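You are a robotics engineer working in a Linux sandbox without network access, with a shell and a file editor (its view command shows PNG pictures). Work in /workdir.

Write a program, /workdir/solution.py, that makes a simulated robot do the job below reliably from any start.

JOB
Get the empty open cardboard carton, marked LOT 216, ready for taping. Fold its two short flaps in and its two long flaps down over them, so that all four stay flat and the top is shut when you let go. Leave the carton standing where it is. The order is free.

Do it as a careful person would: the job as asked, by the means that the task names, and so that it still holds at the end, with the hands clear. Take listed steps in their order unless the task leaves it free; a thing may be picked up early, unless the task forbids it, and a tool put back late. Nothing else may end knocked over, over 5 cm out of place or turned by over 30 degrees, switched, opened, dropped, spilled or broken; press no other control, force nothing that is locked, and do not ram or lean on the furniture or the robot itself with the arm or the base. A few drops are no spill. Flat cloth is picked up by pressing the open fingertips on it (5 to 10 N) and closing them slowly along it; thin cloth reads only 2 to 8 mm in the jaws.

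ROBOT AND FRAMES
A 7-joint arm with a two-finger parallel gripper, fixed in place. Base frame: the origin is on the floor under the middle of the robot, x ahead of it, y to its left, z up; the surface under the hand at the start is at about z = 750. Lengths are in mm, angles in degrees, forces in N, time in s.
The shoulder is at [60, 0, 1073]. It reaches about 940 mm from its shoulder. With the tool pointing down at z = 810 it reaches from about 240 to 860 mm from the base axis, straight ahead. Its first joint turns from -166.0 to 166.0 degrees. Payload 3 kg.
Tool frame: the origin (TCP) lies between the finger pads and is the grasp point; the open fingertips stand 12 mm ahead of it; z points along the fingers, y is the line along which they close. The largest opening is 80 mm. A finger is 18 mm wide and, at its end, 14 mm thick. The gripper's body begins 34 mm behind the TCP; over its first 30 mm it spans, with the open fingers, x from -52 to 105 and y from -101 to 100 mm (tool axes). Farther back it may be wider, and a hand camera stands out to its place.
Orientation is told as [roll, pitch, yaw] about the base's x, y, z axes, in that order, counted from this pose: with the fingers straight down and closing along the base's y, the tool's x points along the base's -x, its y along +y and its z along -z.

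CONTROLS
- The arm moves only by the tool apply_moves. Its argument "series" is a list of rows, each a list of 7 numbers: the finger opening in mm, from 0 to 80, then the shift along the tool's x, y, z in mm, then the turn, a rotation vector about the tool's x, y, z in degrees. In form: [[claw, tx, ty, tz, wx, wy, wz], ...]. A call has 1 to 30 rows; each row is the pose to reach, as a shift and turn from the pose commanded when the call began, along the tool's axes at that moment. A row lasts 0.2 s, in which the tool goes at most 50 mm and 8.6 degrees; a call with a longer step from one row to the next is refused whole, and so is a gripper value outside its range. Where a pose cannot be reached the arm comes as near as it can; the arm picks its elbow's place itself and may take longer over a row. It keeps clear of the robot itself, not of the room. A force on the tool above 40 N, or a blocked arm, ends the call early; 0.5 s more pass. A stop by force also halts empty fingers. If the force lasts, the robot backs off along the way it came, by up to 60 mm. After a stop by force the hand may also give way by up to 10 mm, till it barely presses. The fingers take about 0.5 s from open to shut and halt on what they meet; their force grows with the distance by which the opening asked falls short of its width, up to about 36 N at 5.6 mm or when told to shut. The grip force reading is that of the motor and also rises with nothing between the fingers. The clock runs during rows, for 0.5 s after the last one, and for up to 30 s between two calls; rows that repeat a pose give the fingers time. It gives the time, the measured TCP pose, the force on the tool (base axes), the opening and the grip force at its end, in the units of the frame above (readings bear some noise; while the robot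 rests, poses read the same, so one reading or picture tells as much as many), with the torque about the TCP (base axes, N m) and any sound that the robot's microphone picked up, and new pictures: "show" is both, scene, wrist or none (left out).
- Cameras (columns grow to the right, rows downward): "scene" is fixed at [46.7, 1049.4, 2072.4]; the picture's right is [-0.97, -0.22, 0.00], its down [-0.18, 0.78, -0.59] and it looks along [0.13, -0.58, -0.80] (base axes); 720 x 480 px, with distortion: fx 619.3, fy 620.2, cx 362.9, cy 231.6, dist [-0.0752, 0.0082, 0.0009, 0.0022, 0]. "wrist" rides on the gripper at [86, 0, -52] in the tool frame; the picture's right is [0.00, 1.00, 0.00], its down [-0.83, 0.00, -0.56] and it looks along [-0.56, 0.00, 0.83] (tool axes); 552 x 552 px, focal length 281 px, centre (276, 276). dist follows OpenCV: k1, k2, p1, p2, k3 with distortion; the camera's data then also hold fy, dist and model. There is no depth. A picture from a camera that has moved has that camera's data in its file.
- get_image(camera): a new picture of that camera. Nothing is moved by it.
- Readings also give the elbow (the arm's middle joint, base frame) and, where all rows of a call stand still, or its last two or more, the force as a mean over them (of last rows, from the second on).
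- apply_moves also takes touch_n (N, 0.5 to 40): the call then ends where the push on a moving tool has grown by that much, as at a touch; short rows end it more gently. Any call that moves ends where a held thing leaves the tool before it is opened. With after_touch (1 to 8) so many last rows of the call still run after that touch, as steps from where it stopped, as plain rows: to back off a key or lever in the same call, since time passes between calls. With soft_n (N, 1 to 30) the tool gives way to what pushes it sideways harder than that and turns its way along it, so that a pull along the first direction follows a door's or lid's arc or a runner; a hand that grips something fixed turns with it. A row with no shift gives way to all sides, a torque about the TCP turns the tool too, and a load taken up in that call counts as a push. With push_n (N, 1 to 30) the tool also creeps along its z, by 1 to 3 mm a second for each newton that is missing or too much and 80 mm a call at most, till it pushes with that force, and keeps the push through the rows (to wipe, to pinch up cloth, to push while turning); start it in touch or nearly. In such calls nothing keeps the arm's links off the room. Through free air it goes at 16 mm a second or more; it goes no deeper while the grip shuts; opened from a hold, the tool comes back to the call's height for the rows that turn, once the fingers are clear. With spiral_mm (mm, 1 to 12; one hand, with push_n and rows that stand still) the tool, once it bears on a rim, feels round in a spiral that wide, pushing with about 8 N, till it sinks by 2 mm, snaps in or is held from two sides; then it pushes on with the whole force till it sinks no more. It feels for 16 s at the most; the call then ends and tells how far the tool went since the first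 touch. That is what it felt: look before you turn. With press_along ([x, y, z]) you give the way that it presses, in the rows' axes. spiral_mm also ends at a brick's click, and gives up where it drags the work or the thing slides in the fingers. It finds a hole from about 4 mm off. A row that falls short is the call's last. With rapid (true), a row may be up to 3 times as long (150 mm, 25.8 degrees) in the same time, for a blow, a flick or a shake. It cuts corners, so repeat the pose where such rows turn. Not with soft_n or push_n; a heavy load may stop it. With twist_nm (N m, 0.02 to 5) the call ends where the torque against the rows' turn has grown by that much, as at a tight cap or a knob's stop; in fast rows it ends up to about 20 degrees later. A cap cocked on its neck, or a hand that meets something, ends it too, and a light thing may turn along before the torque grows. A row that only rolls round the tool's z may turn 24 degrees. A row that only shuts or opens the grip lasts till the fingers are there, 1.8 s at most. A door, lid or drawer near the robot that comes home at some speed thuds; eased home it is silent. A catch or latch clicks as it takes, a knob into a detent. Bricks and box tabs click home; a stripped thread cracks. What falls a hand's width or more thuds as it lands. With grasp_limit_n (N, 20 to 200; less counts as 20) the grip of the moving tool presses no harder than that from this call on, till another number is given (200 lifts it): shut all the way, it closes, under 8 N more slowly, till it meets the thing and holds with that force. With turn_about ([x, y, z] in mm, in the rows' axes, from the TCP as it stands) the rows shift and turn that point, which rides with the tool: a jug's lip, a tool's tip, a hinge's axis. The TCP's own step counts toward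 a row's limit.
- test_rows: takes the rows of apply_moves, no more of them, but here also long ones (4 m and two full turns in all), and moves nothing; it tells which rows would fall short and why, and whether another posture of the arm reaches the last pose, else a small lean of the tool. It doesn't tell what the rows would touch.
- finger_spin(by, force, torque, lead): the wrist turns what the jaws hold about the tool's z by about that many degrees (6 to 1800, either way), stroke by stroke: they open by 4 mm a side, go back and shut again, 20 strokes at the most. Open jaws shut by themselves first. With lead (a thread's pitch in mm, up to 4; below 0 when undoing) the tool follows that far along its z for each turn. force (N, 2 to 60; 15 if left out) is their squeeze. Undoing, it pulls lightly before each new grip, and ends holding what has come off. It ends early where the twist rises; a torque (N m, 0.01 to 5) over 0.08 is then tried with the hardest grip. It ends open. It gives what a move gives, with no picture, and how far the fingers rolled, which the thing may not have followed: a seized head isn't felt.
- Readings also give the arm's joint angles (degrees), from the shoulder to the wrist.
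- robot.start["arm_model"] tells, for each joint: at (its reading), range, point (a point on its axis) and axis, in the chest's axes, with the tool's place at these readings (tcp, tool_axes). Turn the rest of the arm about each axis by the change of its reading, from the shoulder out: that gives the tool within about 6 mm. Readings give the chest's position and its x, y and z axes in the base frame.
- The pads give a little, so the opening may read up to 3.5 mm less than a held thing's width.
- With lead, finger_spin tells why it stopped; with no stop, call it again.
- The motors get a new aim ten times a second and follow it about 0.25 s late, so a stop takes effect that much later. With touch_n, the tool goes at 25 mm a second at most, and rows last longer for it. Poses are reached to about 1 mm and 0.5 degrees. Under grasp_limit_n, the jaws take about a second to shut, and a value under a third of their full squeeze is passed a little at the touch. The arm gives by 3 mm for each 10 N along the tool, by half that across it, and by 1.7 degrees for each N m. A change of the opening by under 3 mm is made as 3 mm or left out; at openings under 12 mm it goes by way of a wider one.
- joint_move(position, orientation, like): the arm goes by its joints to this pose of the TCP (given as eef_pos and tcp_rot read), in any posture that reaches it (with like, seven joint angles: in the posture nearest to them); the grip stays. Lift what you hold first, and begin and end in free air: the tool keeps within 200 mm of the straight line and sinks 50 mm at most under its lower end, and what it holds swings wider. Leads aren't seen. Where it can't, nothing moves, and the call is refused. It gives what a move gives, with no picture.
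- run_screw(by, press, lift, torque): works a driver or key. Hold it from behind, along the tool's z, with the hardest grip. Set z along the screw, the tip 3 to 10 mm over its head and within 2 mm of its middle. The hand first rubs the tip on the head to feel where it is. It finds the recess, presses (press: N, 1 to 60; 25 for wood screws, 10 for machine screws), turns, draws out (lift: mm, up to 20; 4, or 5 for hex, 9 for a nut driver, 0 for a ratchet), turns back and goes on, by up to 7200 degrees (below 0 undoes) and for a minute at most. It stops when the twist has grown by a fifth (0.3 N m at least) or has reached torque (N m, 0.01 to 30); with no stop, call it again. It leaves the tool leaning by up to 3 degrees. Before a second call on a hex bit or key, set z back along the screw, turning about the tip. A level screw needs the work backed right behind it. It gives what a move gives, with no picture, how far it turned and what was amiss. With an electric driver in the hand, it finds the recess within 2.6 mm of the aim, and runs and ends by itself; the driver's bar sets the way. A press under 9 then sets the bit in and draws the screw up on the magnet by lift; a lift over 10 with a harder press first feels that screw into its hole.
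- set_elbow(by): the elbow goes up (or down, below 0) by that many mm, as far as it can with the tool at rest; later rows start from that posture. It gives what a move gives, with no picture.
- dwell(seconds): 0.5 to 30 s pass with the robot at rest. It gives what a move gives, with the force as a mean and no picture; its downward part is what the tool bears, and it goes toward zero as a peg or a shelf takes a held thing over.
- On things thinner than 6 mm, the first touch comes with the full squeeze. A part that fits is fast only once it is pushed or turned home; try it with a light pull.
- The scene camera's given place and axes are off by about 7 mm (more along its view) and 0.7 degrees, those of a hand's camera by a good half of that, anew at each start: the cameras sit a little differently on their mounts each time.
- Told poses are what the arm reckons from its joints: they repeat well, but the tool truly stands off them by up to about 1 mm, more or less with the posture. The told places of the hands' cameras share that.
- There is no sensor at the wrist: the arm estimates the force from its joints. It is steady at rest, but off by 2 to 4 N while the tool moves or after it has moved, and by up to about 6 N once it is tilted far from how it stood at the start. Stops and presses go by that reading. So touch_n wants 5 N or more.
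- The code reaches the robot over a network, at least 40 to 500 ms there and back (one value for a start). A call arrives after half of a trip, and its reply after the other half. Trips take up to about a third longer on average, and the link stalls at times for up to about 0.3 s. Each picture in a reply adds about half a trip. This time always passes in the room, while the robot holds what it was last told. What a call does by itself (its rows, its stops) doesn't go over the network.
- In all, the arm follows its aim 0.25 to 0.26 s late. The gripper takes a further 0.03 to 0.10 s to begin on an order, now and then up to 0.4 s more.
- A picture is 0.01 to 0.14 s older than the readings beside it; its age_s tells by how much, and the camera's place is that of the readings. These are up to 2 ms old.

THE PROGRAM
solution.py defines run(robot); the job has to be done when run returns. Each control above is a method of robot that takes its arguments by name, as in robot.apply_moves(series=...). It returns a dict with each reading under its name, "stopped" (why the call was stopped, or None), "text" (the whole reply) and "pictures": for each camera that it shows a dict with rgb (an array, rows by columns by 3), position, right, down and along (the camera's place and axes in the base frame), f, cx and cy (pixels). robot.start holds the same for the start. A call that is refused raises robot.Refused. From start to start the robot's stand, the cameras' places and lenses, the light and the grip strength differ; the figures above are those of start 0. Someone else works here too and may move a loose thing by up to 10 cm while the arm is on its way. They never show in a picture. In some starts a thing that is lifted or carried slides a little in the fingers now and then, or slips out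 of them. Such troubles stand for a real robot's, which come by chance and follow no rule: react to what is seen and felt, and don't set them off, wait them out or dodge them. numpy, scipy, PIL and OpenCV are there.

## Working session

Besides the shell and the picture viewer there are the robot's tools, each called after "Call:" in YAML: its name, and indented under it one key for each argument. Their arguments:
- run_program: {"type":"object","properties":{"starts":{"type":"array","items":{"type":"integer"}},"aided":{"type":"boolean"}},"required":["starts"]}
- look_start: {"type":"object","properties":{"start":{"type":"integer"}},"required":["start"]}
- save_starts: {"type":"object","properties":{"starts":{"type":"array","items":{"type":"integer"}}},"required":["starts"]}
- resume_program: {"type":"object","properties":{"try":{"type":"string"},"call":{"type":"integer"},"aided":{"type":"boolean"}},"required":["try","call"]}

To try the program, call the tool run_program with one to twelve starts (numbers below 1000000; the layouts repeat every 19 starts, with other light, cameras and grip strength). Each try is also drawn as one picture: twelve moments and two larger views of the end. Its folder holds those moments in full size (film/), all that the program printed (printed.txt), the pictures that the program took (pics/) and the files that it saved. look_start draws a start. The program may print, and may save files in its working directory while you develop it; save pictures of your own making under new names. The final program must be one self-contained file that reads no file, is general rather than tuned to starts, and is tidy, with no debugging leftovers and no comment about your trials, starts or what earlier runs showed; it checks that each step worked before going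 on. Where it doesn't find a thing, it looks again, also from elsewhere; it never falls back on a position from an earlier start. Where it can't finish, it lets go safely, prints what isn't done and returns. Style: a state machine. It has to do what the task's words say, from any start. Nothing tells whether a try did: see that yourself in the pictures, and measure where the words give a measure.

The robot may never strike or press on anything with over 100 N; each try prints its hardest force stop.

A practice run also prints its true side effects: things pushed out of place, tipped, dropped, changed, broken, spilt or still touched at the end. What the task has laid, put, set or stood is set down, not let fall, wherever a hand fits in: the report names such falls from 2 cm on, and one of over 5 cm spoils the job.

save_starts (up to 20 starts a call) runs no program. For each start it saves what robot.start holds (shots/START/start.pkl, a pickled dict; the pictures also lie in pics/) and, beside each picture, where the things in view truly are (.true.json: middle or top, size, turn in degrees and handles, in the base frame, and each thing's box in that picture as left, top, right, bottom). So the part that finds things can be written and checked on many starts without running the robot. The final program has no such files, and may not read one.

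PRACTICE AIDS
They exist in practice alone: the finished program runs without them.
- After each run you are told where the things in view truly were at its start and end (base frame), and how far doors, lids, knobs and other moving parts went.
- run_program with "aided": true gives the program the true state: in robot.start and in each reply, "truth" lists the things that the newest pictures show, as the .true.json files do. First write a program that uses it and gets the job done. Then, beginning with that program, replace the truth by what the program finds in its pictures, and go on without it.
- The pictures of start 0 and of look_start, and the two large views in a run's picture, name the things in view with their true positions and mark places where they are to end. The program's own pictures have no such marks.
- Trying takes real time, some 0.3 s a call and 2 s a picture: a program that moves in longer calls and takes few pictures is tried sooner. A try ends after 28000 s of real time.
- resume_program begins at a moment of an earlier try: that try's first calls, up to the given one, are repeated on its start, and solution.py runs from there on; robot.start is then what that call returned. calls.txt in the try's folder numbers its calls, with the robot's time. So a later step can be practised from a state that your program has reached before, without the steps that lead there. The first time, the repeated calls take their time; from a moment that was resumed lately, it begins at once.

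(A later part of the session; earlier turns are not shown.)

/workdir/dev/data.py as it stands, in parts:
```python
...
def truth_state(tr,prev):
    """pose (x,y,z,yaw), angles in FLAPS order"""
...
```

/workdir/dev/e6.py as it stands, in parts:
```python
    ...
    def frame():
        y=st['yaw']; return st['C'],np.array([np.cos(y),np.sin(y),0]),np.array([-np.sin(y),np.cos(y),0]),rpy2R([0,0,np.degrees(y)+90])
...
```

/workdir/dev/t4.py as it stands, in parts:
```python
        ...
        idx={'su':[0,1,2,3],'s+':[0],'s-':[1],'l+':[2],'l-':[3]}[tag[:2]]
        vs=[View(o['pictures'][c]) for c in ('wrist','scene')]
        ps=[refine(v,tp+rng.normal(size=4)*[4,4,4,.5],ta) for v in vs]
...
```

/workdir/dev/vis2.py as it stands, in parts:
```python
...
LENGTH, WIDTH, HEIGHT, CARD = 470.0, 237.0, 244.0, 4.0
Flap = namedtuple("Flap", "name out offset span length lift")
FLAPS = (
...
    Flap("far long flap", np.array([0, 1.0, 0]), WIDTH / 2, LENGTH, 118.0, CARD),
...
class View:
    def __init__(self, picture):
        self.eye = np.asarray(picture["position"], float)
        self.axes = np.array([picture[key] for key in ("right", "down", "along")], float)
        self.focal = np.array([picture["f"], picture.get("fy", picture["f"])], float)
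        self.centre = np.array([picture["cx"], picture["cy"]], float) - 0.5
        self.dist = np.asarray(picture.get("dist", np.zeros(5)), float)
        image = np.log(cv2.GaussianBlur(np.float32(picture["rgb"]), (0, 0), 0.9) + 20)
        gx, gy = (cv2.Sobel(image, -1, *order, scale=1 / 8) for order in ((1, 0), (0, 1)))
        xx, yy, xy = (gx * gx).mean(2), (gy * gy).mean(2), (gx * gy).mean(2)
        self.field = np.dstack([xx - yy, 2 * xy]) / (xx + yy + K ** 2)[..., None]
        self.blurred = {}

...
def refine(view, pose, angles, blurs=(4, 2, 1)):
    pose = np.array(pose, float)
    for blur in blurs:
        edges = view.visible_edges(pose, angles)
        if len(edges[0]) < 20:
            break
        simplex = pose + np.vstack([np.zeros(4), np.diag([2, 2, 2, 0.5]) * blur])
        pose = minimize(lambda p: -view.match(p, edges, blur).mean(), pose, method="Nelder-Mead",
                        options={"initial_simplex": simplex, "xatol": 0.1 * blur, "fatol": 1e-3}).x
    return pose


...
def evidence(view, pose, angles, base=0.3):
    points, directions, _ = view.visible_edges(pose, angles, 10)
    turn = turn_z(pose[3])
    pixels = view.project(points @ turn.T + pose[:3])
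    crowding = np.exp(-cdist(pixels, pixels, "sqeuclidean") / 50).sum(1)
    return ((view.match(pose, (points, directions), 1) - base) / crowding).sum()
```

```bash
cd /workdir; cat > solution.py <<'E'
"""Shut the open carton: short flaps in, long flaps down over them.

The carton's place and the angle of each flap come from fitting its outline to
the edges in the pictures; the height of its rim is felt. The shut fingers push
each flap round its crease. A short flap has no stop under it and jams the long
ones while it stands proud, so it is brought exactly level with the rim.

Lengths are in mm and angles in degrees. A flap at 0 lies flat, at 90 it stands
upright. A carton pose is (x, y, z, yaw) of the middle of its opening.
"""
from collections import namedtuple
from enum import Enum, auto

import cv2
import numpy as np
from scipy.ndimage import map_coordinates
from scipy.optimize import minimize
from scipy.spatial.distance import cdist
from scipy.spatial.transform import Rotation

UP = np.array([0.0, 0.0, 1.0])

# The carton (47 x 24 x 25 cm), measured between the middles of its card.
LENGTH, WIDTH, HEIGHT, CARD = 470.0, 237.0, 244.0, 4.0
Flap = namedtuple("Flap", "name out offset span length lift")
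FLAPS = (
    Flap("first short flap", np.array([1.0, 0, 0]), LENGTH / 2, WIDTH - 2 * CARD, 116.0, 0.0),
    Flap("second short flap", np.array([-1.0, 0, 0]), LENGTH / 2, WIDTH - 2 * CARD, 116.0, 0.0),
    Flap("first long flap", np.array([0, 1.0, 0]), WIDTH / 2, LENGTH, 118.0, CARD),
    Flap("second long flap", np.array([0, -1.0, 0]), WIDTH / 2, LENGTH, 118.0, CARD),
)
SHORT, LONG = (0, 1), (2, 3)
OPEN_ANGLE = 120.0      # first guess for a flap that has not been measured yet
FLAT_WITHIN = 5.0       # a flap seen this near to 0 counts as flat

# Seeing.
BENCH_Z = 750.0         # rough height of the bench, where the search starts
SEARCH_RADIUS = 850.0   # round the shoulder
GOOD_MATCH = 0.55       # share of the outline that has to lie on edges
EDGE_CONTRAST = 0.02    # slope of log brightness per pixel that counts as half an edge
SHIFT_LIMIT = 12.0      # the carton has moved if its corners are off by more

# The hand.
FINGERS_DOWN = np.diag([-1.0, 1.0, -1.0])
TIP_AHEAD = 12.0        # fingertips ahead of the TCP
FINGER_HALF = 9.0       # half the width of a finger
UPRIGHT_REACH = 660.0   # farther from the shoulder's axis than this, the hand leans out
OVERLAP = 20.0          # the fingers bear on a flap this far from its free edge
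GAP = 26.0              # they come down this far beside it
CLEAR_HEIGHT = 155.0    # over the rim; clears upright flaps
VIEW_HEIGHT = 380.0     # over the rim; the hand camera sees the whole carton
VIEW_BACK = 130.0
TOUCH_N, GUARD_N = 5.0, 12.0
FEEL_RANGE = 22.0       # how far the rim may be from where it was seen
MAX_ATTEMPTS = 4        # for each flap
MAX_STEPS = 120


# ---------------------------------------------------------------- geometry

def turn_z(yaw):
    cos, sin = np.cos(np.radians(yaw)), np.sin(np.radians(yaw))
    return np.array([[cos, -sin, 0], [sin, cos, 0], [0, 0, 1]])


def heading(vector):
    return np.degrees(np.arctan2(vector[1], vector[0]))


def shift_between(pose, other):
    """How far the carton's corners lie apart, at most, in two poses."""
    swing = np.radians(abs(pose[3] - other[3])) * np.hypot(LENGTH, WIDTH) / 2
    return np.linalg.norm(pose[:2] - other[:2]) + swing


def disc(centre, radius, step):
    """A level grid of points within a radius of the centre."""
    ticks = step * np.arange(-(radius // step), radius // step + 1)
    return centre + np.array([[x, y, 0] for x in ticks for y in ticks if np.hypot(x, y) <= radius])


def panels_of(angles):
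    """Both faces of each flap and wall, as a corner and two sides, in the carton's frame."""
    panels = []
    for flap, angle in zip(FLAPS, np.radians(angles)):
        along = np.cross(UP, flap.out)
        crease = flap.out * flap.offset + UP * flap.lift
        leaf = (UP * np.sin(angle) - flap.out * np.cos(angle)) * flap.length
        normal = UP * np.cos(angle) + flap.out * np.sin(angle)
        for face in (-CARD / 2, CARD / 2):
            span = along * flap.span
            panels.append((crease + normal * face - span / 2, span, leaf))
            span = along * (LENGTH + WIDTH - 2 * flap.offset + 2 * face)
            panels.append((crease + flap.out * face - span / 2, span, -UP * (HEIGHT + flap.lift)))
    return np.array(panels)


def outline(panels, spacing):
    """Points along the panels' edges, and the edge's direction at each."""
    corner, first, second = panels.transpose(1, 0, 2)
    starts = np.vstack([corner, corner, corner + second, corner + first])
    runs = np.vstack([first, second, first, second])
    sizes = np.linalg.norm(runs, axis=1)
    counts = np.ceil(sizes / spacing).astype(int)
    edge = np.repeat(np.arange(len(runs)), counts)
    share = (np.arange(len(edge)) - (np.cumsum(counts) - counts)[edge] + 0.5) / counts[edge]
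    return starts[edge] + share[:, None] * runs[edge], (runs / sizes[:, None])[edge]


def unhidden(points, panels, eye):
    """Which points have no panel between them and the eye."""
    corner, first, second = panels.transpose(1, 0, 2)
    rays = eye - points
    rays /= np.linalg.norm(rays, axis=1, keepdims=True)

    def offset(axes):
        return points @ axes.T - (corner * axes).sum(1)

    normal = np.cross(first, second)
    reach = -offset(normal) / (rays @ normal.T + 1e-9)
    blocked = reach > 0.5
    for side in (first, second):
        share = (offset(side) + reach * (rays @ side.T)) / (side * side).sum(1)
        blocked &= (share > 0) & (share < 1)
    return ~blocked.any(axis=1)


# ------------------------------------------------------------------ seeing

class View:
    """A picture with its camera, against which carton poses are scored."""

    def __init__(self, picture):
        self.eye = np.asarray(picture["position"], float)
        self.axes = np.array([picture[key] for key in ("right", "down", "along")], float)
        self.focal = np.array([picture["f"], picture.get("fy", picture["f"])], float)
        self.centre = np.array([picture["cx"], picture["cy"]], float) - 0.5
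        self.dist = np.asarray(picture.get("dist", np.zeros(5)), float)
        image = np.log(cv2.GaussianBlur(np.float32(picture["rgb"]), (0, 0), 0.9) + 20)
        gx, gy = (cv2.Sobel(image, -1, *order, scale=1 / 8) for order in ((1, 0), (0, 1)))
        xx, yy, xy = (gx * gx).mean(2), (gy * gy).mean(2), (gx * gy).mean(2)
        # Edge direction as a doubled angle, so that light-dark and dark-light agree.
        field = np.dstack([yy - xx, -2 * xy]) / (xx + yy + EDGE_CONTRAST ** 2)[..., None]
        self.fields = {blur: cv2.GaussianBlur(field, (0, 0), blur) for blur in (5, 2, 1)}
        self.size = image.shape[1::-1]

    def project(self, points):
        local = (points - self.eye) @ self.axes.T
        depth = np.maximum(local[..., 2], 1.0)
        x, y = (np.clip(local[..., k] / depth, -1.5, 1.5) for k in (0, 1))
        k1, k2, p1, p2, k3 = self.dist
        r2 = x * x + y * y
        radial = 1 + r2 * (k1 + r2 * (k2 + r2 * k3))
        bent = np.stack([x * radial + 2 * p1 * x * y + p2 * (r2 + 2 * x * x),
                         y * radial + 2 * p2 * x * y + p1 * (r2 + 2 * y * y)], -1)
        return bent * self.focal + self.centre

    def framed(self, points):
        pixels = self.project(points)
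        return ((pixels >= 0) & (pixels < self.size)).all(-1)

    def support(self, place, yaw, edges, blur):
        """For each outline point, from -1 to 1: how well an edge in the picture runs along it."""
        points, directions = (part @ turn_z(yaw).T for part in edges)
        pixels = self.project(points + place)
        dx, dy = np.moveaxis(self.project(points + place + directions) - pixels, -1, 0)
        where = [pixels[..., 1], pixels[..., 0]]
        cos, sin = (map_coordinates(self.fields[blur][..., k], where, order=1) for k in (0, 1))
        return (cos * (dx * dx - dy * dy) + sin * 2 * dx * dy) / (dx * dx + dy * dy + 1e-3)

    def visible_edges(self, pose, angles):
        panels = panels_of(angles)
        points, directions = outline(panels, 10)
        turn = turn_z(pose[3])
        keep = unhidden(points, panels, (self.eye - pose[:3]) @ turn)
        keep &= self.framed(points @ turn.T + pose[:3])
        return points[keep], directions[keep]

    def match(self, pose, angles):
        """Mean support of the visible outline; low too where little of it is in the picture."""
        values = self.support(pose[:3], pose[3], self.visible_edges(pose, angles), 1)
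        return values.sum() / max(len(values), 400)

    def evidence(self, pose, angles):
        """Support summed over the outline's length in the picture, each line counted once."""
        edges = self.visible_edges(pose, angles)
        pixels = self.project(edges[0] @ turn_z(pose[3]).T + pose[:3])
        crowding = np.exp(-cdist(pixels, pixels, "sqeuclidean") / 50).sum(1)
        return ((self.support(pose[:3], pose[3], edges, 1) - 0.3) / crowding).sum()

    def refine(self, pose, angles):
        for blur in self.fields:
            edges = self.visible_edges(pose, angles)
            if len(edges[0]) == 0:
                break
            simplex = pose + blur * np.vstack([np.zeros(4), np.diag([2, 2, 2, 0.5])])
            pose = minimize(lambda p: -self.support(p[:3], p[3], edges, blur).mean(), pose,
                            method="Nelder-Mead",
                            options={"initial_simplex": simplex, "xatol": 0.1 * blur, "fatol": 1e-3}).x
        return pose

    def search(self, places, yaws, angles, candidates):
        """The best match and its pose, starting from the likeliest of these places and yaws."""
        places = places[self.framed(places)]
        if len(places) == 0:
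            return 0.0, None
        points, directions = outline(panels_of(angles)[np.arange(16) % 4 == 0], 40)
        scores = np.array([self.support(places[:, None], yaw, (points, directions), 5).mean(1)
                           for yaw in yaws])
        found = []
        for _ in range(candidates):
            row, column = np.unravel_index(scores.argmax(), scores.shape)
            pose = self.refine(np.append(places[column], yaws[row]), angles)
            found.append((self.match(pose, angles), pose))
            near = np.linalg.norm(places - places[column], axis=1) < 40
            scores[np.ix_(abs(yaws - yaws[row]) < 12, near)] = -1
        return max(found, key=lambda item: item[0])

    def search_near(self, pose, angles):
        return self.search(disc(pose[:3], 135, 15), pose[3] + np.arange(-32, 33, 4), angles, 3)


def read_angle(sightings, angles, index):
    """The angle of one flap that best explains all (view, pose) pairs."""
    def best_of(choices):
        guesses = np.tile(angles, (len(choices), 1))
        guesses[:, index] = choices
        totals = [sum(view.evidence(pose, guess) for view, pose in sightings) for guess in guesses]
        return choices[np.argmax(totals)]

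    rough = best_of(np.arange(-30.0 if index in SHORT else 0.0, 160.0, 3.0))
    return best_of(rough + np.arange(-2.0, 2.1, 1.0))


# ------------------------------------------------------------------ moving

class Hand:
    """Moves the tip of the shut fingers through waypoints (tip position, yaw)."""

    def __init__(self, robot):
        self.robot = robot
        self.reading = robot.start
        self.shoulder = np.add(robot.start["chest position"], robot.start["arm_model"]["point"][0])

    @property
    def axes(self):
        return Rotation.from_euler("xyz", self.reading["tcp_rot"], degrees=True).as_matrix() @ FINGERS_DOWN

    @property
    def tip(self):
        return np.asarray(self.reading["eef_pos"], float) + TIP_AHEAD * self.axes[:, 2]

    @property
    def yaw(self):
        return self.reading["tcp_rot"][2]

    def facing(self, direction, place):
        """The yaw along this direction or against it that looks away from the shoulder."""
        away = (place - self.shoulder)[:2] @ direction[:2] >= 0
        return heading(direction if away else -direction)

    def _pose(self, tip, yaw):
        outward = (tip - self.shoulder) * [1, 1, 0]
        radius = np.linalg.norm(outward)
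        lean = np.clip((radius - UPRIGHT_REACH) / 4, 0, 35)
        tilt = Rotation.from_rotvec(np.cross(outward / radius, UP) * lean, degrees=True)
        axes = tilt.as_matrix() @ turn_z(yaw) @ FINGERS_DOWN
        return tip - TIP_AHEAD * axes[:, 2], axes

    def _steps(self, waypoints, step):
        steps = []
        place, axes = np.asarray(self.reading["eef_pos"], float), self.axes
        for waypoint in waypoints:
            goal, goal_axes = self._pose(*waypoint)
            turn = Rotation.from_matrix(axes.T @ goal_axes).as_rotvec(degrees=True)
            count = int(max(np.linalg.norm(goal - place) / step, np.linalg.norm(turn) / 7)) + 1
            for share in np.arange(1, count + 1) / count:
                steps.append((place + share * (goal - place),
                              axes @ Rotation.from_rotvec(share * turn, degrees=True).as_matrix()))
            place, axes = goal, goal_axes
        return steps

    def move(self, waypoints, step=40.0, **options):
        """Follow the waypoints by this step a row; True if the last one was reached."""
        steps = self._steps(waypoints, step)
        for first in range(0, len(steps), 30):
            part = steps[first:first + 30]
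            place, axes = np.asarray(self.reading["eef_pos"], float), self.axes
            rows = [[0.0, *(axes.T @ (goal - place)).tolist(),
                     *Rotation.from_matrix(axes.T @ goal_axes).as_rotvec(degrees=True).tolist()]
                    for goal, goal_axes in part]
            self.reading = self.robot.apply_moves(series=rows, **options)
            if self.reading["stopped"] or np.linalg.norm(part[-1][0] - self.reading["eef_pos"]) > 5:
                return False
        return True

    def rise_to(self, height):
        if self.tip[2] < height:
            self.move([(np.append(self.tip[:2], height), self.yaw)], step=25)

    def touch_down(self, waypoint):
        """Sink slowly toward the waypoint; the tip's height at a touch, or None."""
        self.move([waypoint], step=1.5, touch_n=TOUCH_N)
        return self.tip[2] if self.reading["stopped"] else None

    def look(self, camera):
        return View(self.robot.get_image(camera=camera)["pictures"][camera])


class FlapPath:
    """Waypoints for the fingers round one flap's crease, their flat side toward the flap."""

    def __init__(self, hand, flap, pose, rim_z):
        self.length = flap.length
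        self.out = turn_z(pose[3]) @ flap.out
        self.crease = np.append(pose[:2], rim_z + flap.lift) + self.out * flap.offset
        self.yaw = hand.facing(self.out, self.crease)

    def point(self, outward, height):
        return self.crease + outward * self.out + height * UP, self.yaw

    def at(self, angle, gap=0.0):
        """The fingers hold the flap at this angle, or stand off it by a gap."""
        cos, sin = np.cos(np.radians(angle)), np.sin(np.radians(angle))
        off = CARD / 2 + gap
        if angle >= 90:
            return self.point(FINGER_HALF + off - self.length * cos, self.length * sin - OVERLAP)
        radius = self.length - OVERLAP
        return self.point(FINGER_HALF + off * sin - radius * cos, radius * sin + off * cos)

    def arc(self, start, end):
        return [self.at(angle) for angle in np.linspace(start, end, int(abs(start - end) / 10) + 2)]

    def above(self, waypoint):
        return np.append(waypoint[0][:2], self.crease[2] + CLEAR_HEIGHT), self.yaw


# ----------------------------------------------------------------- the job

class State(Enum):
    FIND = auto()
    LOOK_ELSEWHERE = auto()
    SURVEY = auto()
    CHOOSE = auto()
    APPROACH = auto()
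    FEEL_RIM = auto()
    SWING = auto()
    LAY_FLAT = auto()
    DONE = auto()
    GIVE_UP = auto()


class Job:
    """The state machine; each state's method returns the next state."""

    def __init__(self, robot):
        self.robot = robot
        self.hand = Hand(robot)
        self.pose = None            # the carton as the hand camera sees it
        self.scene_pose = None      # the carton as the scene camera sees it
        self.rim_z = None           # as felt
        self.angles = np.full(len(FLAPS), OPEN_ANGLE)
        self.index = None           # the flap in work
        self.attempts = [0] * len(FLAPS)
        self.lookouts = [0.0, 45.0, 90.0, -45.0, -90.0]
        self.watching = True
        self.trouble = "too many steps were needed"

    def run(self):
        handlers = {
            State.FIND: self.find, State.LOOK_ELSEWHERE: self.look_elsewhere,
            State.SURVEY: self.survey, State.CHOOSE: self.choose,
            State.APPROACH: self.approach, State.FEEL_RIM: self.feel_rim,
            State.SWING: self.swing, State.LAY_FLAT: self.lay_flat,
        }
        state = State.FIND
        for _ in range(MAX_STEPS):
            if state not in handlers:
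                break
            try:
                state = handlers[state]()
            except self.robot.Refused as refusal:
                state = self.fail(f"the robot refused a call ({refusal})")
        if state is State.DONE:
            print("The carton is shut: all four flaps lie flat.")
        else:
            self.give_up()

    @property
    def top_z(self):
        if self.rim_z is not None:
            return self.rim_z
        return BENCH_Z + HEIGHT if self.pose is None else self.pose[2]

    @property
    def path(self):
        return FlapPath(self.hand, FLAPS[self.index], self.pose, self.top_z)

    def unfolded(self):
        return [index for index, angle in enumerate(self.angles) if abs(angle) > FLAT_WITHIN]

    def carton_moved(self):
        """Whether the scene camera clearly shows the carton off its place."""
        if self.scene_pose is None or not self.watching:
            return False
        view = self.hand.look("scene")
        match, pose = view.search_near(self.scene_pose, self.angles)
        clearly = match > max(0.4, view.match(self.scene_pose, self.angles) + 0.12)
        if clearly and shift_between(pose, self.scene_pose) > SHIFT_LIMIT:
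            self.watching = False   # till the hand camera bears it out
            return True
        return False

    def fail(self, trouble):
        self.trouble = trouble
        return State.GIVE_UP

    def give_up(self):
        try:
            self.hand.rise_to(self.top_z + CLEAR_HEIGHT)
        except self.robot.Refused:
            print("The hand could not be lifted clear.")
        left = ", ".join(FLAPS[index].name for index in self.unfolded())
        print(f"Not done: {self.trouble}. Not flat: {left or 'none, but not confirmed'}.")

    def find(self):
        """Search everywhere in reach, at bench height, for the carton."""
        places = disc(np.append(self.hand.shoulder[:2], self.top_z), SEARCH_RADIUS, 20)
        yaws = np.arange(-90, 90, 5) + (0.0 if self.pose is None else self.pose[3])
        for camera in ("scene", "wrist"):
            match, pose = self.hand.look(camera).search(places, yaws, self.angles, 6)
            if match >= GOOD_MATCH:
                self.pose = pose
                return State.SURVEY
        return State.LOOK_ELSEWHERE

    def look_elsewhere(self):
        """Swing the raised hand round the shoulder to the nearest lookout not yet used."""
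        if not self.lookouts:
            return self.fail("the carton was not found")
        now = heading(self.hand.tip - self.hand.shoulder)
        bearing = min(self.lookouts, key=lambda lookout: abs(lookout - now))
        self.lookouts.remove(bearing)
        centre = np.append(self.hand.shoulder[:2], self.top_z + VIEW_HEIGHT)
        self.hand.rise_to(self.top_z + CLEAR_HEIGHT)
        self.hand.move([(centre + turn_z(yaw) @ [380, 0, 0], yaw) for yaw in np.linspace(now, bearing, 6)])
        return State.FIND

    def survey(self):
        """From above, measure where the carton stands and how its flaps lie."""
        yaw = self.hand.facing(turn_z(self.pose[3])[:, 1], self.pose[:3])
        middle = np.append(self.pose[:2], self.top_z)
        self.hand.rise_to(self.top_z + CLEAR_HEIGHT)
        self.hand.move([(middle + turn_z(yaw) @ [-VIEW_BACK, 0, VIEW_HEIGHT], yaw)])

        wrist = self.hand.look("wrist")
        match, pose = wrist.search_near(self.pose, self.angles)
        if match < GOOD_MATCH:
            return State.LOOK_ELSEWHERE
        shift = shift_between(pose, self.pose)
        self.pose = pose
        self.watching |= shift > SHIFT_LIMIT / 2
        if shift > 40:
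            return State.SURVEY

        scene = self.hand.look("scene")
        match, scene_pose = scene.search_near(pose, self.angles)
        self.scene_pose = scene_pose if match >= GOOD_MATCH else None
        sightings = [(wrist, pose)] + ([] if self.scene_pose is None else [(scene, scene_pose)])
        short_flaps_in_view = min(self.angles[list(LONG)]) > 80
        for index in (SHORT + LONG if short_flaps_in_view else LONG):
            self.angles[index] = read_angle(sightings, self.angles, index)
        print("Flaps at", self.angles.round().tolist(), "degrees.")
        return State.CHOOSE

    def choose(self):
        """Take the next flap that is not flat, the short ones first."""
        if not self.unfolded():
            return State.DONE
        index = self.unfolded()[0]
        if self.angles[index] < 0:
            return self.fail(f"the {FLAPS[index].name} hangs into the carton")
        if self.attempts[index] == MAX_ATTEMPTS:
            return self.fail(f"the {FLAPS[index].name} would not go flat")
        self.attempts[index] += 1
        self.watching |= index != self.index
        self.index = index
        return State.APPROACH

    def approach(self):
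        """Bring the fingers down beside the flap's outer face."""
        beside = self.path.at(self.angles[self.index], GAP)
        if not self.hand.move([self.path.above(beside)]) or self.carton_moved():
            return State.SURVEY
        if not self.hand.move([beside], step=5, touch_n=GUARD_N):
            return State.SURVEY
        return State.FEEL_RIM if self.rim_z is None else State.SWING

    def push_to(self, angle):
        """Turn the flap down to this angle; True if nothing was in the way."""
        start = self.angles[self.index]
        if start <= angle:
            return True
        self.angles[self.index] = angle
        return self.hand.move(self.path.arc(start, angle), step=5, touch_n=GUARD_N)

    def feel_rim(self):
        """Stand the flap upright and touch its top edge till two touches agree."""
        if self.angles[self.index] < 85:
            return self.fail("no flap stands up to feel the rim's height by")
        if not self.push_to(90):
            return State.SURVEY
        path = self.path
        beside = FINGER_HALF + GAP / 2
        high, low = path.length + FEEL_RANGE, path.length - FEEL_RANGE
        self.hand.move([path.at(90, GAP / 2), path.point(beside, high), path.point(0, high)], step=20)
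        heights = []
        while len(heights) < 2 or abs(heights[-1] - heights[-2]) > 0.8:
            height = self.hand.touch_down(path.point(0, low))
            if height is None or len(heights) == 5:
                return State.SURVEY
            heights.append(height)
            self.hand.rise_to(height + 5)
        self.rim_z = np.mean(heights[-2:]) - path.length - FLAPS[self.index].lift
        print("RIM", heights, self.rim_z)
        path = self.path
        self.hand.move([path.point(beside, path.length + 5), path.at(90, GAP / 2)], step=20)
        return State.SWING

    def swing(self):
        """Turn the flap in, making sure half-way that the carton is not dragged along."""
        if not self.push_to(60) or self.carton_moved() or not self.push_to(8):
            return State.SURVEY
        return State.LAY_FLAT

    def lay_flat(self):
        """Ease a short flap level with the rim, or a long one down till it bears on the short ones."""
        if self.index in SHORT:
            self.hand.move([self.path.at(-0.3)], step=1.5, touch_n=GUARD_N)
        else:
            self.hand.touch_down(self.path.at(-3))
        self.angles[self.index] = 0.0
        return State.SURVEY


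def run(robot):
    Job(robot).run()
E
cat > dev/t5.py <<'E'
import sys,time; sys.path.insert(0,'dev'); sys.path.insert(0,'.')
from solution import *; from data import *
np.set_printoptions(precision=1,suppress=True,linewidth=200)
for s in range(19):
    d=pickle.load(open(f'shots/{s}/start.pkl','rb'))
    tp,ta=truth_state(json.load(open(f'shots/{s}/pics/000_scene.true.json'))['things'],(np.zeros(4),np.zeros(4)))
    line=f'{s}'
    for cam in ('scene','wrist'):
        t=time.time()
        v=View(d['pictures'][cam])
        m,p=v.search(disc(np.array([60,0,994.]),850,20),np.arange(-90,90,5.),np.full(4,120.),6)
        line+=f' | {cam} {time.time()-t:.1f}s {m:.2f} {p-tp} n={len(v.visible_edges(p,ta)[0])}'
    print(line)
E
python3 dev/t5.py
```

```text
0 | scene 3.7s 0.65 [ -9.4 -12.1 -18.2  -0.2] n=923 | wrist 1.2s 0.29 [322.4 174.   -1.5  90.4] n=723
1 | scene 3.6s 0.68 [ 5.   8.2  0.7 -1. ] n=872 | wrist 1.1s 0.24 [ 467.5 -265.5    6.9    2.2] n=867
2 | scene 2.4s 0.76 [-10.3  -4.5   7.9  -0.7] n=910 | wrist 1.0s 0.21 [ 440.8 -273.7   -4.4    4.9] n=897
3 | scene 3.8s 0.72 [-3.9  0.4 -2.5 -0. ] n=956 | wrist 1.2s 0.62 [-9.  -3.1  2.1 -0.3] n=798
4 | scene 3.3s 0.74 [ -6.    4.4 -18.9  -0.6] n=852 | wrist 1.4s 0.64 [-3.4  0.   3.6  0.2] n=893
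5 | scene 3.9s 0.80 [-0.3 11.  13.7  0.4] n=711 | wrist 1.0s 0.21 [ 525.5 -130.   -48.   -42.6] n=723
6 | scene 2.9s 0.74 [-13.5   2.1   5.1   0.7] n=877 | wrist 1.6s 0.65 [-1.   0.3 -2.8  0. ] n=863
7 | scene 2.8s 0.74 [10.3  2.8 -2.8  0.1] n=887 | wrist 1.3s 0.71 [-0.   2.1 -2.   0. ] n=528
8 | scene 1.8s 0.76 [ 2.3 -2.3 -6.6 -0.2] n=869 | wrist 1.5s 0.66 [ 1.9  5.  -4.8 -0.2] n=884
9 | scene 2.8s 0.76 [  5.    5.1 -16.8  -0.2] n=903 | wrist 1.6s 0.71 [-4.1 -0.  -2.3  0.2] n=972
10 | scene 3.4s 0.73 [ 1.1  6.6 -0.3  0.6] n=760 | wrist 1.5s 0.69 [-5.5 -2.8  8.3  0.2] n=816
11 | scene 1.7s 0.73 [  3.1   6.5 -11.9   0.7] n=943 | wrist 1.0s 0.23 [ 411.7 -612.7   11.9  -44.6] n=628
12 | scene 3.1s 0.67 [ 2.3 -1.6 -4.9  0. ] n=791 | wrist 1.4s 0.70 [-2.5 -2.1 -0.6 -0.4] n=867
13 | scene 2.8s 0.70 [12.4 -2.7 -5.5 -0.2] n=789 | wrist 1.3s 0.63 [  0.8   1.7 -10.7  -0.1] n=858
14 | scene 1.5s 0.75 [ -1.4 -11.1  11.8  -0. ] n=877 | wrist 1.3s 0.66 [-8.1 -3.1 13.2  0. ] n=850
15 | scene 3.8s 0.78 [-3.3  6.9  6.4 -0. ] n=708 | wrist 1.1s 0.71 [ 0.9 -0.5 -3.6  0.5] n=770
16 | scene 2.1s 0.68 [19.2  6.6  9.5  0.8] n=977 | wrist 1.0s 0.72 [ 5.2 -0.9 -2.2  0.3] n=640
17 | scene 3.9s 0.77 [-7.2  5.7 16.  -0.2] n=750 | wrist 1.1s 0.73 [ 0.3  1.  -5.5  0.1] n=759
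18 | scene 3.0s 0.68 [-17.1  -4.5  10.4   0.8] n=935 | wrist 1.3s 0.74 [ 1.2 -3.1  0.8  0.5] n=756
```

Call:
run_program:
  starts: [23,24,25]

```text
start 23: the program ran to its end; ended at 132 s after 58 calls; force stops 0; side effects: none; picture: runs/008_start23/film.png
truly, at the start (base frame, mm): short carton flap middle [153.0, 583.0, 1044.0], turned to 120.1 degrees (shut 0.0, open 120.0); short carton flap middle [526.0, 209.0, 1044.0], turned to 120.1 degrees (shut 0.0, open 120.0); long carton flap middle [235.0, 291.0, 1049.0], turned to 120.1 degrees (shut 0.0, open 120.0); long carton flap middle [444.0, 501.0, 1049.0], turned to 120.1 degrees (shut 0.0, open 120.0)
truly, at the end (base frame, mm): long carton flap middle [297.0, 354.0, 998.0], turned to -0.2 degrees (shut 0.0, open 120.0); long carton flap middle [381.0, 438.0, 998.0], turned to -0.2 degrees (shut 0.0, open 120.0)
truly, parts that move: short carton flap turns from 0 (shut) to 120 (open) degrees: 120.1 at the start, -0.4 to 120.2 on the way, -0.4 at the end; short carton flap turns from 0 (shut) to 120 (open) degrees: 120.1 at the start, -0.7 to 120.1 on the way, -0.7 at the end; long carton flap turns from 0 (shut) to 120 (open) degrees: 120.1 at the start, -0.2 to 120.6 on the way, -0.2 at the end; long carton flap turns from 0 (shut) to 120 (open) degrees: 120.1 at the start, -0.2 to 120.4 on the way, -0.2 at the end
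Flaps at [120.0, 120.0, 120.0, 120.0] degrees.
RIM [np.float64(1110.3000182770404), np.float64(1110.3000182770404)] 994.3000182770404
Flaps at [-2.0, 120.0, 120.0, 120.0] degrees.
Flaps at [-2.0, -2.0, 120.0, 120.0] degrees.
Flaps at [-2.0, -2.0, 0.0, 120.0] degrees.
Flaps at [-2.0, -2.0, 1.0, 0.0] degrees.
The carton is shut: all four flaps lie flat.

start 24: the program ran to its end; ended at 137 s after 58 calls; force stops 0; side effects: none; picture: runs/008_start24/film.png
truly, at the start (base frame, mm): short carton flap middle [188.0, 618.0, 1044.0], turned to 120.1 degrees (shut 0.0, open 120.0); short carton flap middle [562.0, 244.0, 1044.0], turned to 120.1 degrees (shut 0.0, open 120.0); long carton flap middle [270.0, 327.0, 1049.0], turned to 120.1 degrees (shut 0.0, open 120.0); long carton flap middle [480.0, 536.0, 1049.0], turned to 120.1 degrees (shut 0.0, open 120.0)
truly, at the end (base frame, mm): long carton flap middle [333.0, 389.0, 998.0], turned to -0.2 degrees (shut 0.0, open 120.0); long carton flap middle [417.0, 473.0, 998.0], turned to -0.2 degrees (shut 0.0, open 120.0)
truly, parts that move: short carton flap turns from 0 (shut) to 120 (open) degrees: 120.1 at the start, -1.1 to 120.2 on the way, -1.1 at the end; short carton flap turns from 0 (shut) to 120 (open) degrees: 120.1 at the start, -0.8 to 120.1 on the way, -0.8 at the end; long carton flap turns from 0 (shut) to 120 (open) degrees: 120.1 at the start, -0.2 to 120.6 on the way, -0.2 at the end; long carton flap turns from 0 (shut) to 120 (open) degrees: 120.1 at the start, -0.2 to 120.4 on the way, -0.2 at the end
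Flaps at [120.0, 121.0, 120.0, 120.0] degrees.
RIM [np.float64(1110.8001462157677), np.float64(1110.7000182770405)] 994.750082246404
Flaps at [-1.0, 121.0, 120.0, 120.0] degrees.
Flaps at [-3.0, -2.0, 120.0, 120.0] degrees.
Flaps at [-3.0, -2.0, 0.0, 120.0] degrees.
Flaps at [-3.0, -2.0, 1.0, 1.0] degrees.
The carton is shut: all four flaps lie flat.

start 25: the program ran to its end; ended at 147 s after 58 calls; force stops 0; side effects: none; picture: runs/008_start25/film.png
truly, at the start (base frame, mm): short carton flap middle [117.0, 618.0, 1044.0], turned to 120.1 degrees (shut 0.0, open 120.0); short carton flap middle [491.0, 245.0, 1044.0], turned to 120.1 degrees (shut 0.0, open 120.0); long carton flap middle [199.0, 327.0, 1049.0], turned to 120.1 degrees (shut 0.0, open 120.0); long carton flap middle [409.0, 536.0, 1049.0], turned to 120.1 degrees (shut 0.0, open 120.0)
truly, at the end (base frame, mm): long carton flap middle [262.0, 389.0, 998.0], turned to -0.2 degrees (shut 0.0, open 120.0); long carton flap middle [346.0, 473.0, 998.0], turned to -0.2 degrees (shut 0.0, open 120.0)
truly, parts that move: short carton flap turns from 0 (shut) to 120 (open) degrees: 120.1 at the start, -0.7 to 120.2 on the way, -0.7 at the end; short carton flap turns from 0 (shut) to 120 (open) degrees: 120.1 at the start, -1 to 120.1 on the way, -1 at the end; long carton flap turns from 0 (shut) to 120 (open) degrees: 120.1 at the start, -0.2 to 120.6 on the way, -0.2 at the end; long carton flap turns from 0 (shut) to 120 (open) degrees: 120.1 at the start, -0.2 to 120.4 on the way, -0.2 at the end; pressure roller turns from 0 (shut) to 360 (open) degrees: 0 at the start, 0 to 0 on the way, 0 at the end; tape hub turns from 0 (shut) to 360 (open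) degrees: 0 at the start, 0 to 0 on the way, 0 at the end; tape brake turns from 0 (shut) to 7 (open) degrees: -0 at the start, -0 to -0 on the way, -0 at the end
Flaps at [119.0, 120.0, 121.0, 121.0] degrees.
RIM [np.float64(1110.5000182770405), np.float64(1110.4000182770405)] 994.4500182770405
Flaps at [1.0, 121.0, 122.0, 121.0] degrees.
Flaps at [0.0, -2.0, 122.0, 121.0] degrees.
Flaps at [0.0, -2.0, 0.0, 121.0] degrees.
Flaps at [0.0, -2.0, -1.0, 1.0] degrees.
The carton is shut: all four flaps lie flat.
```

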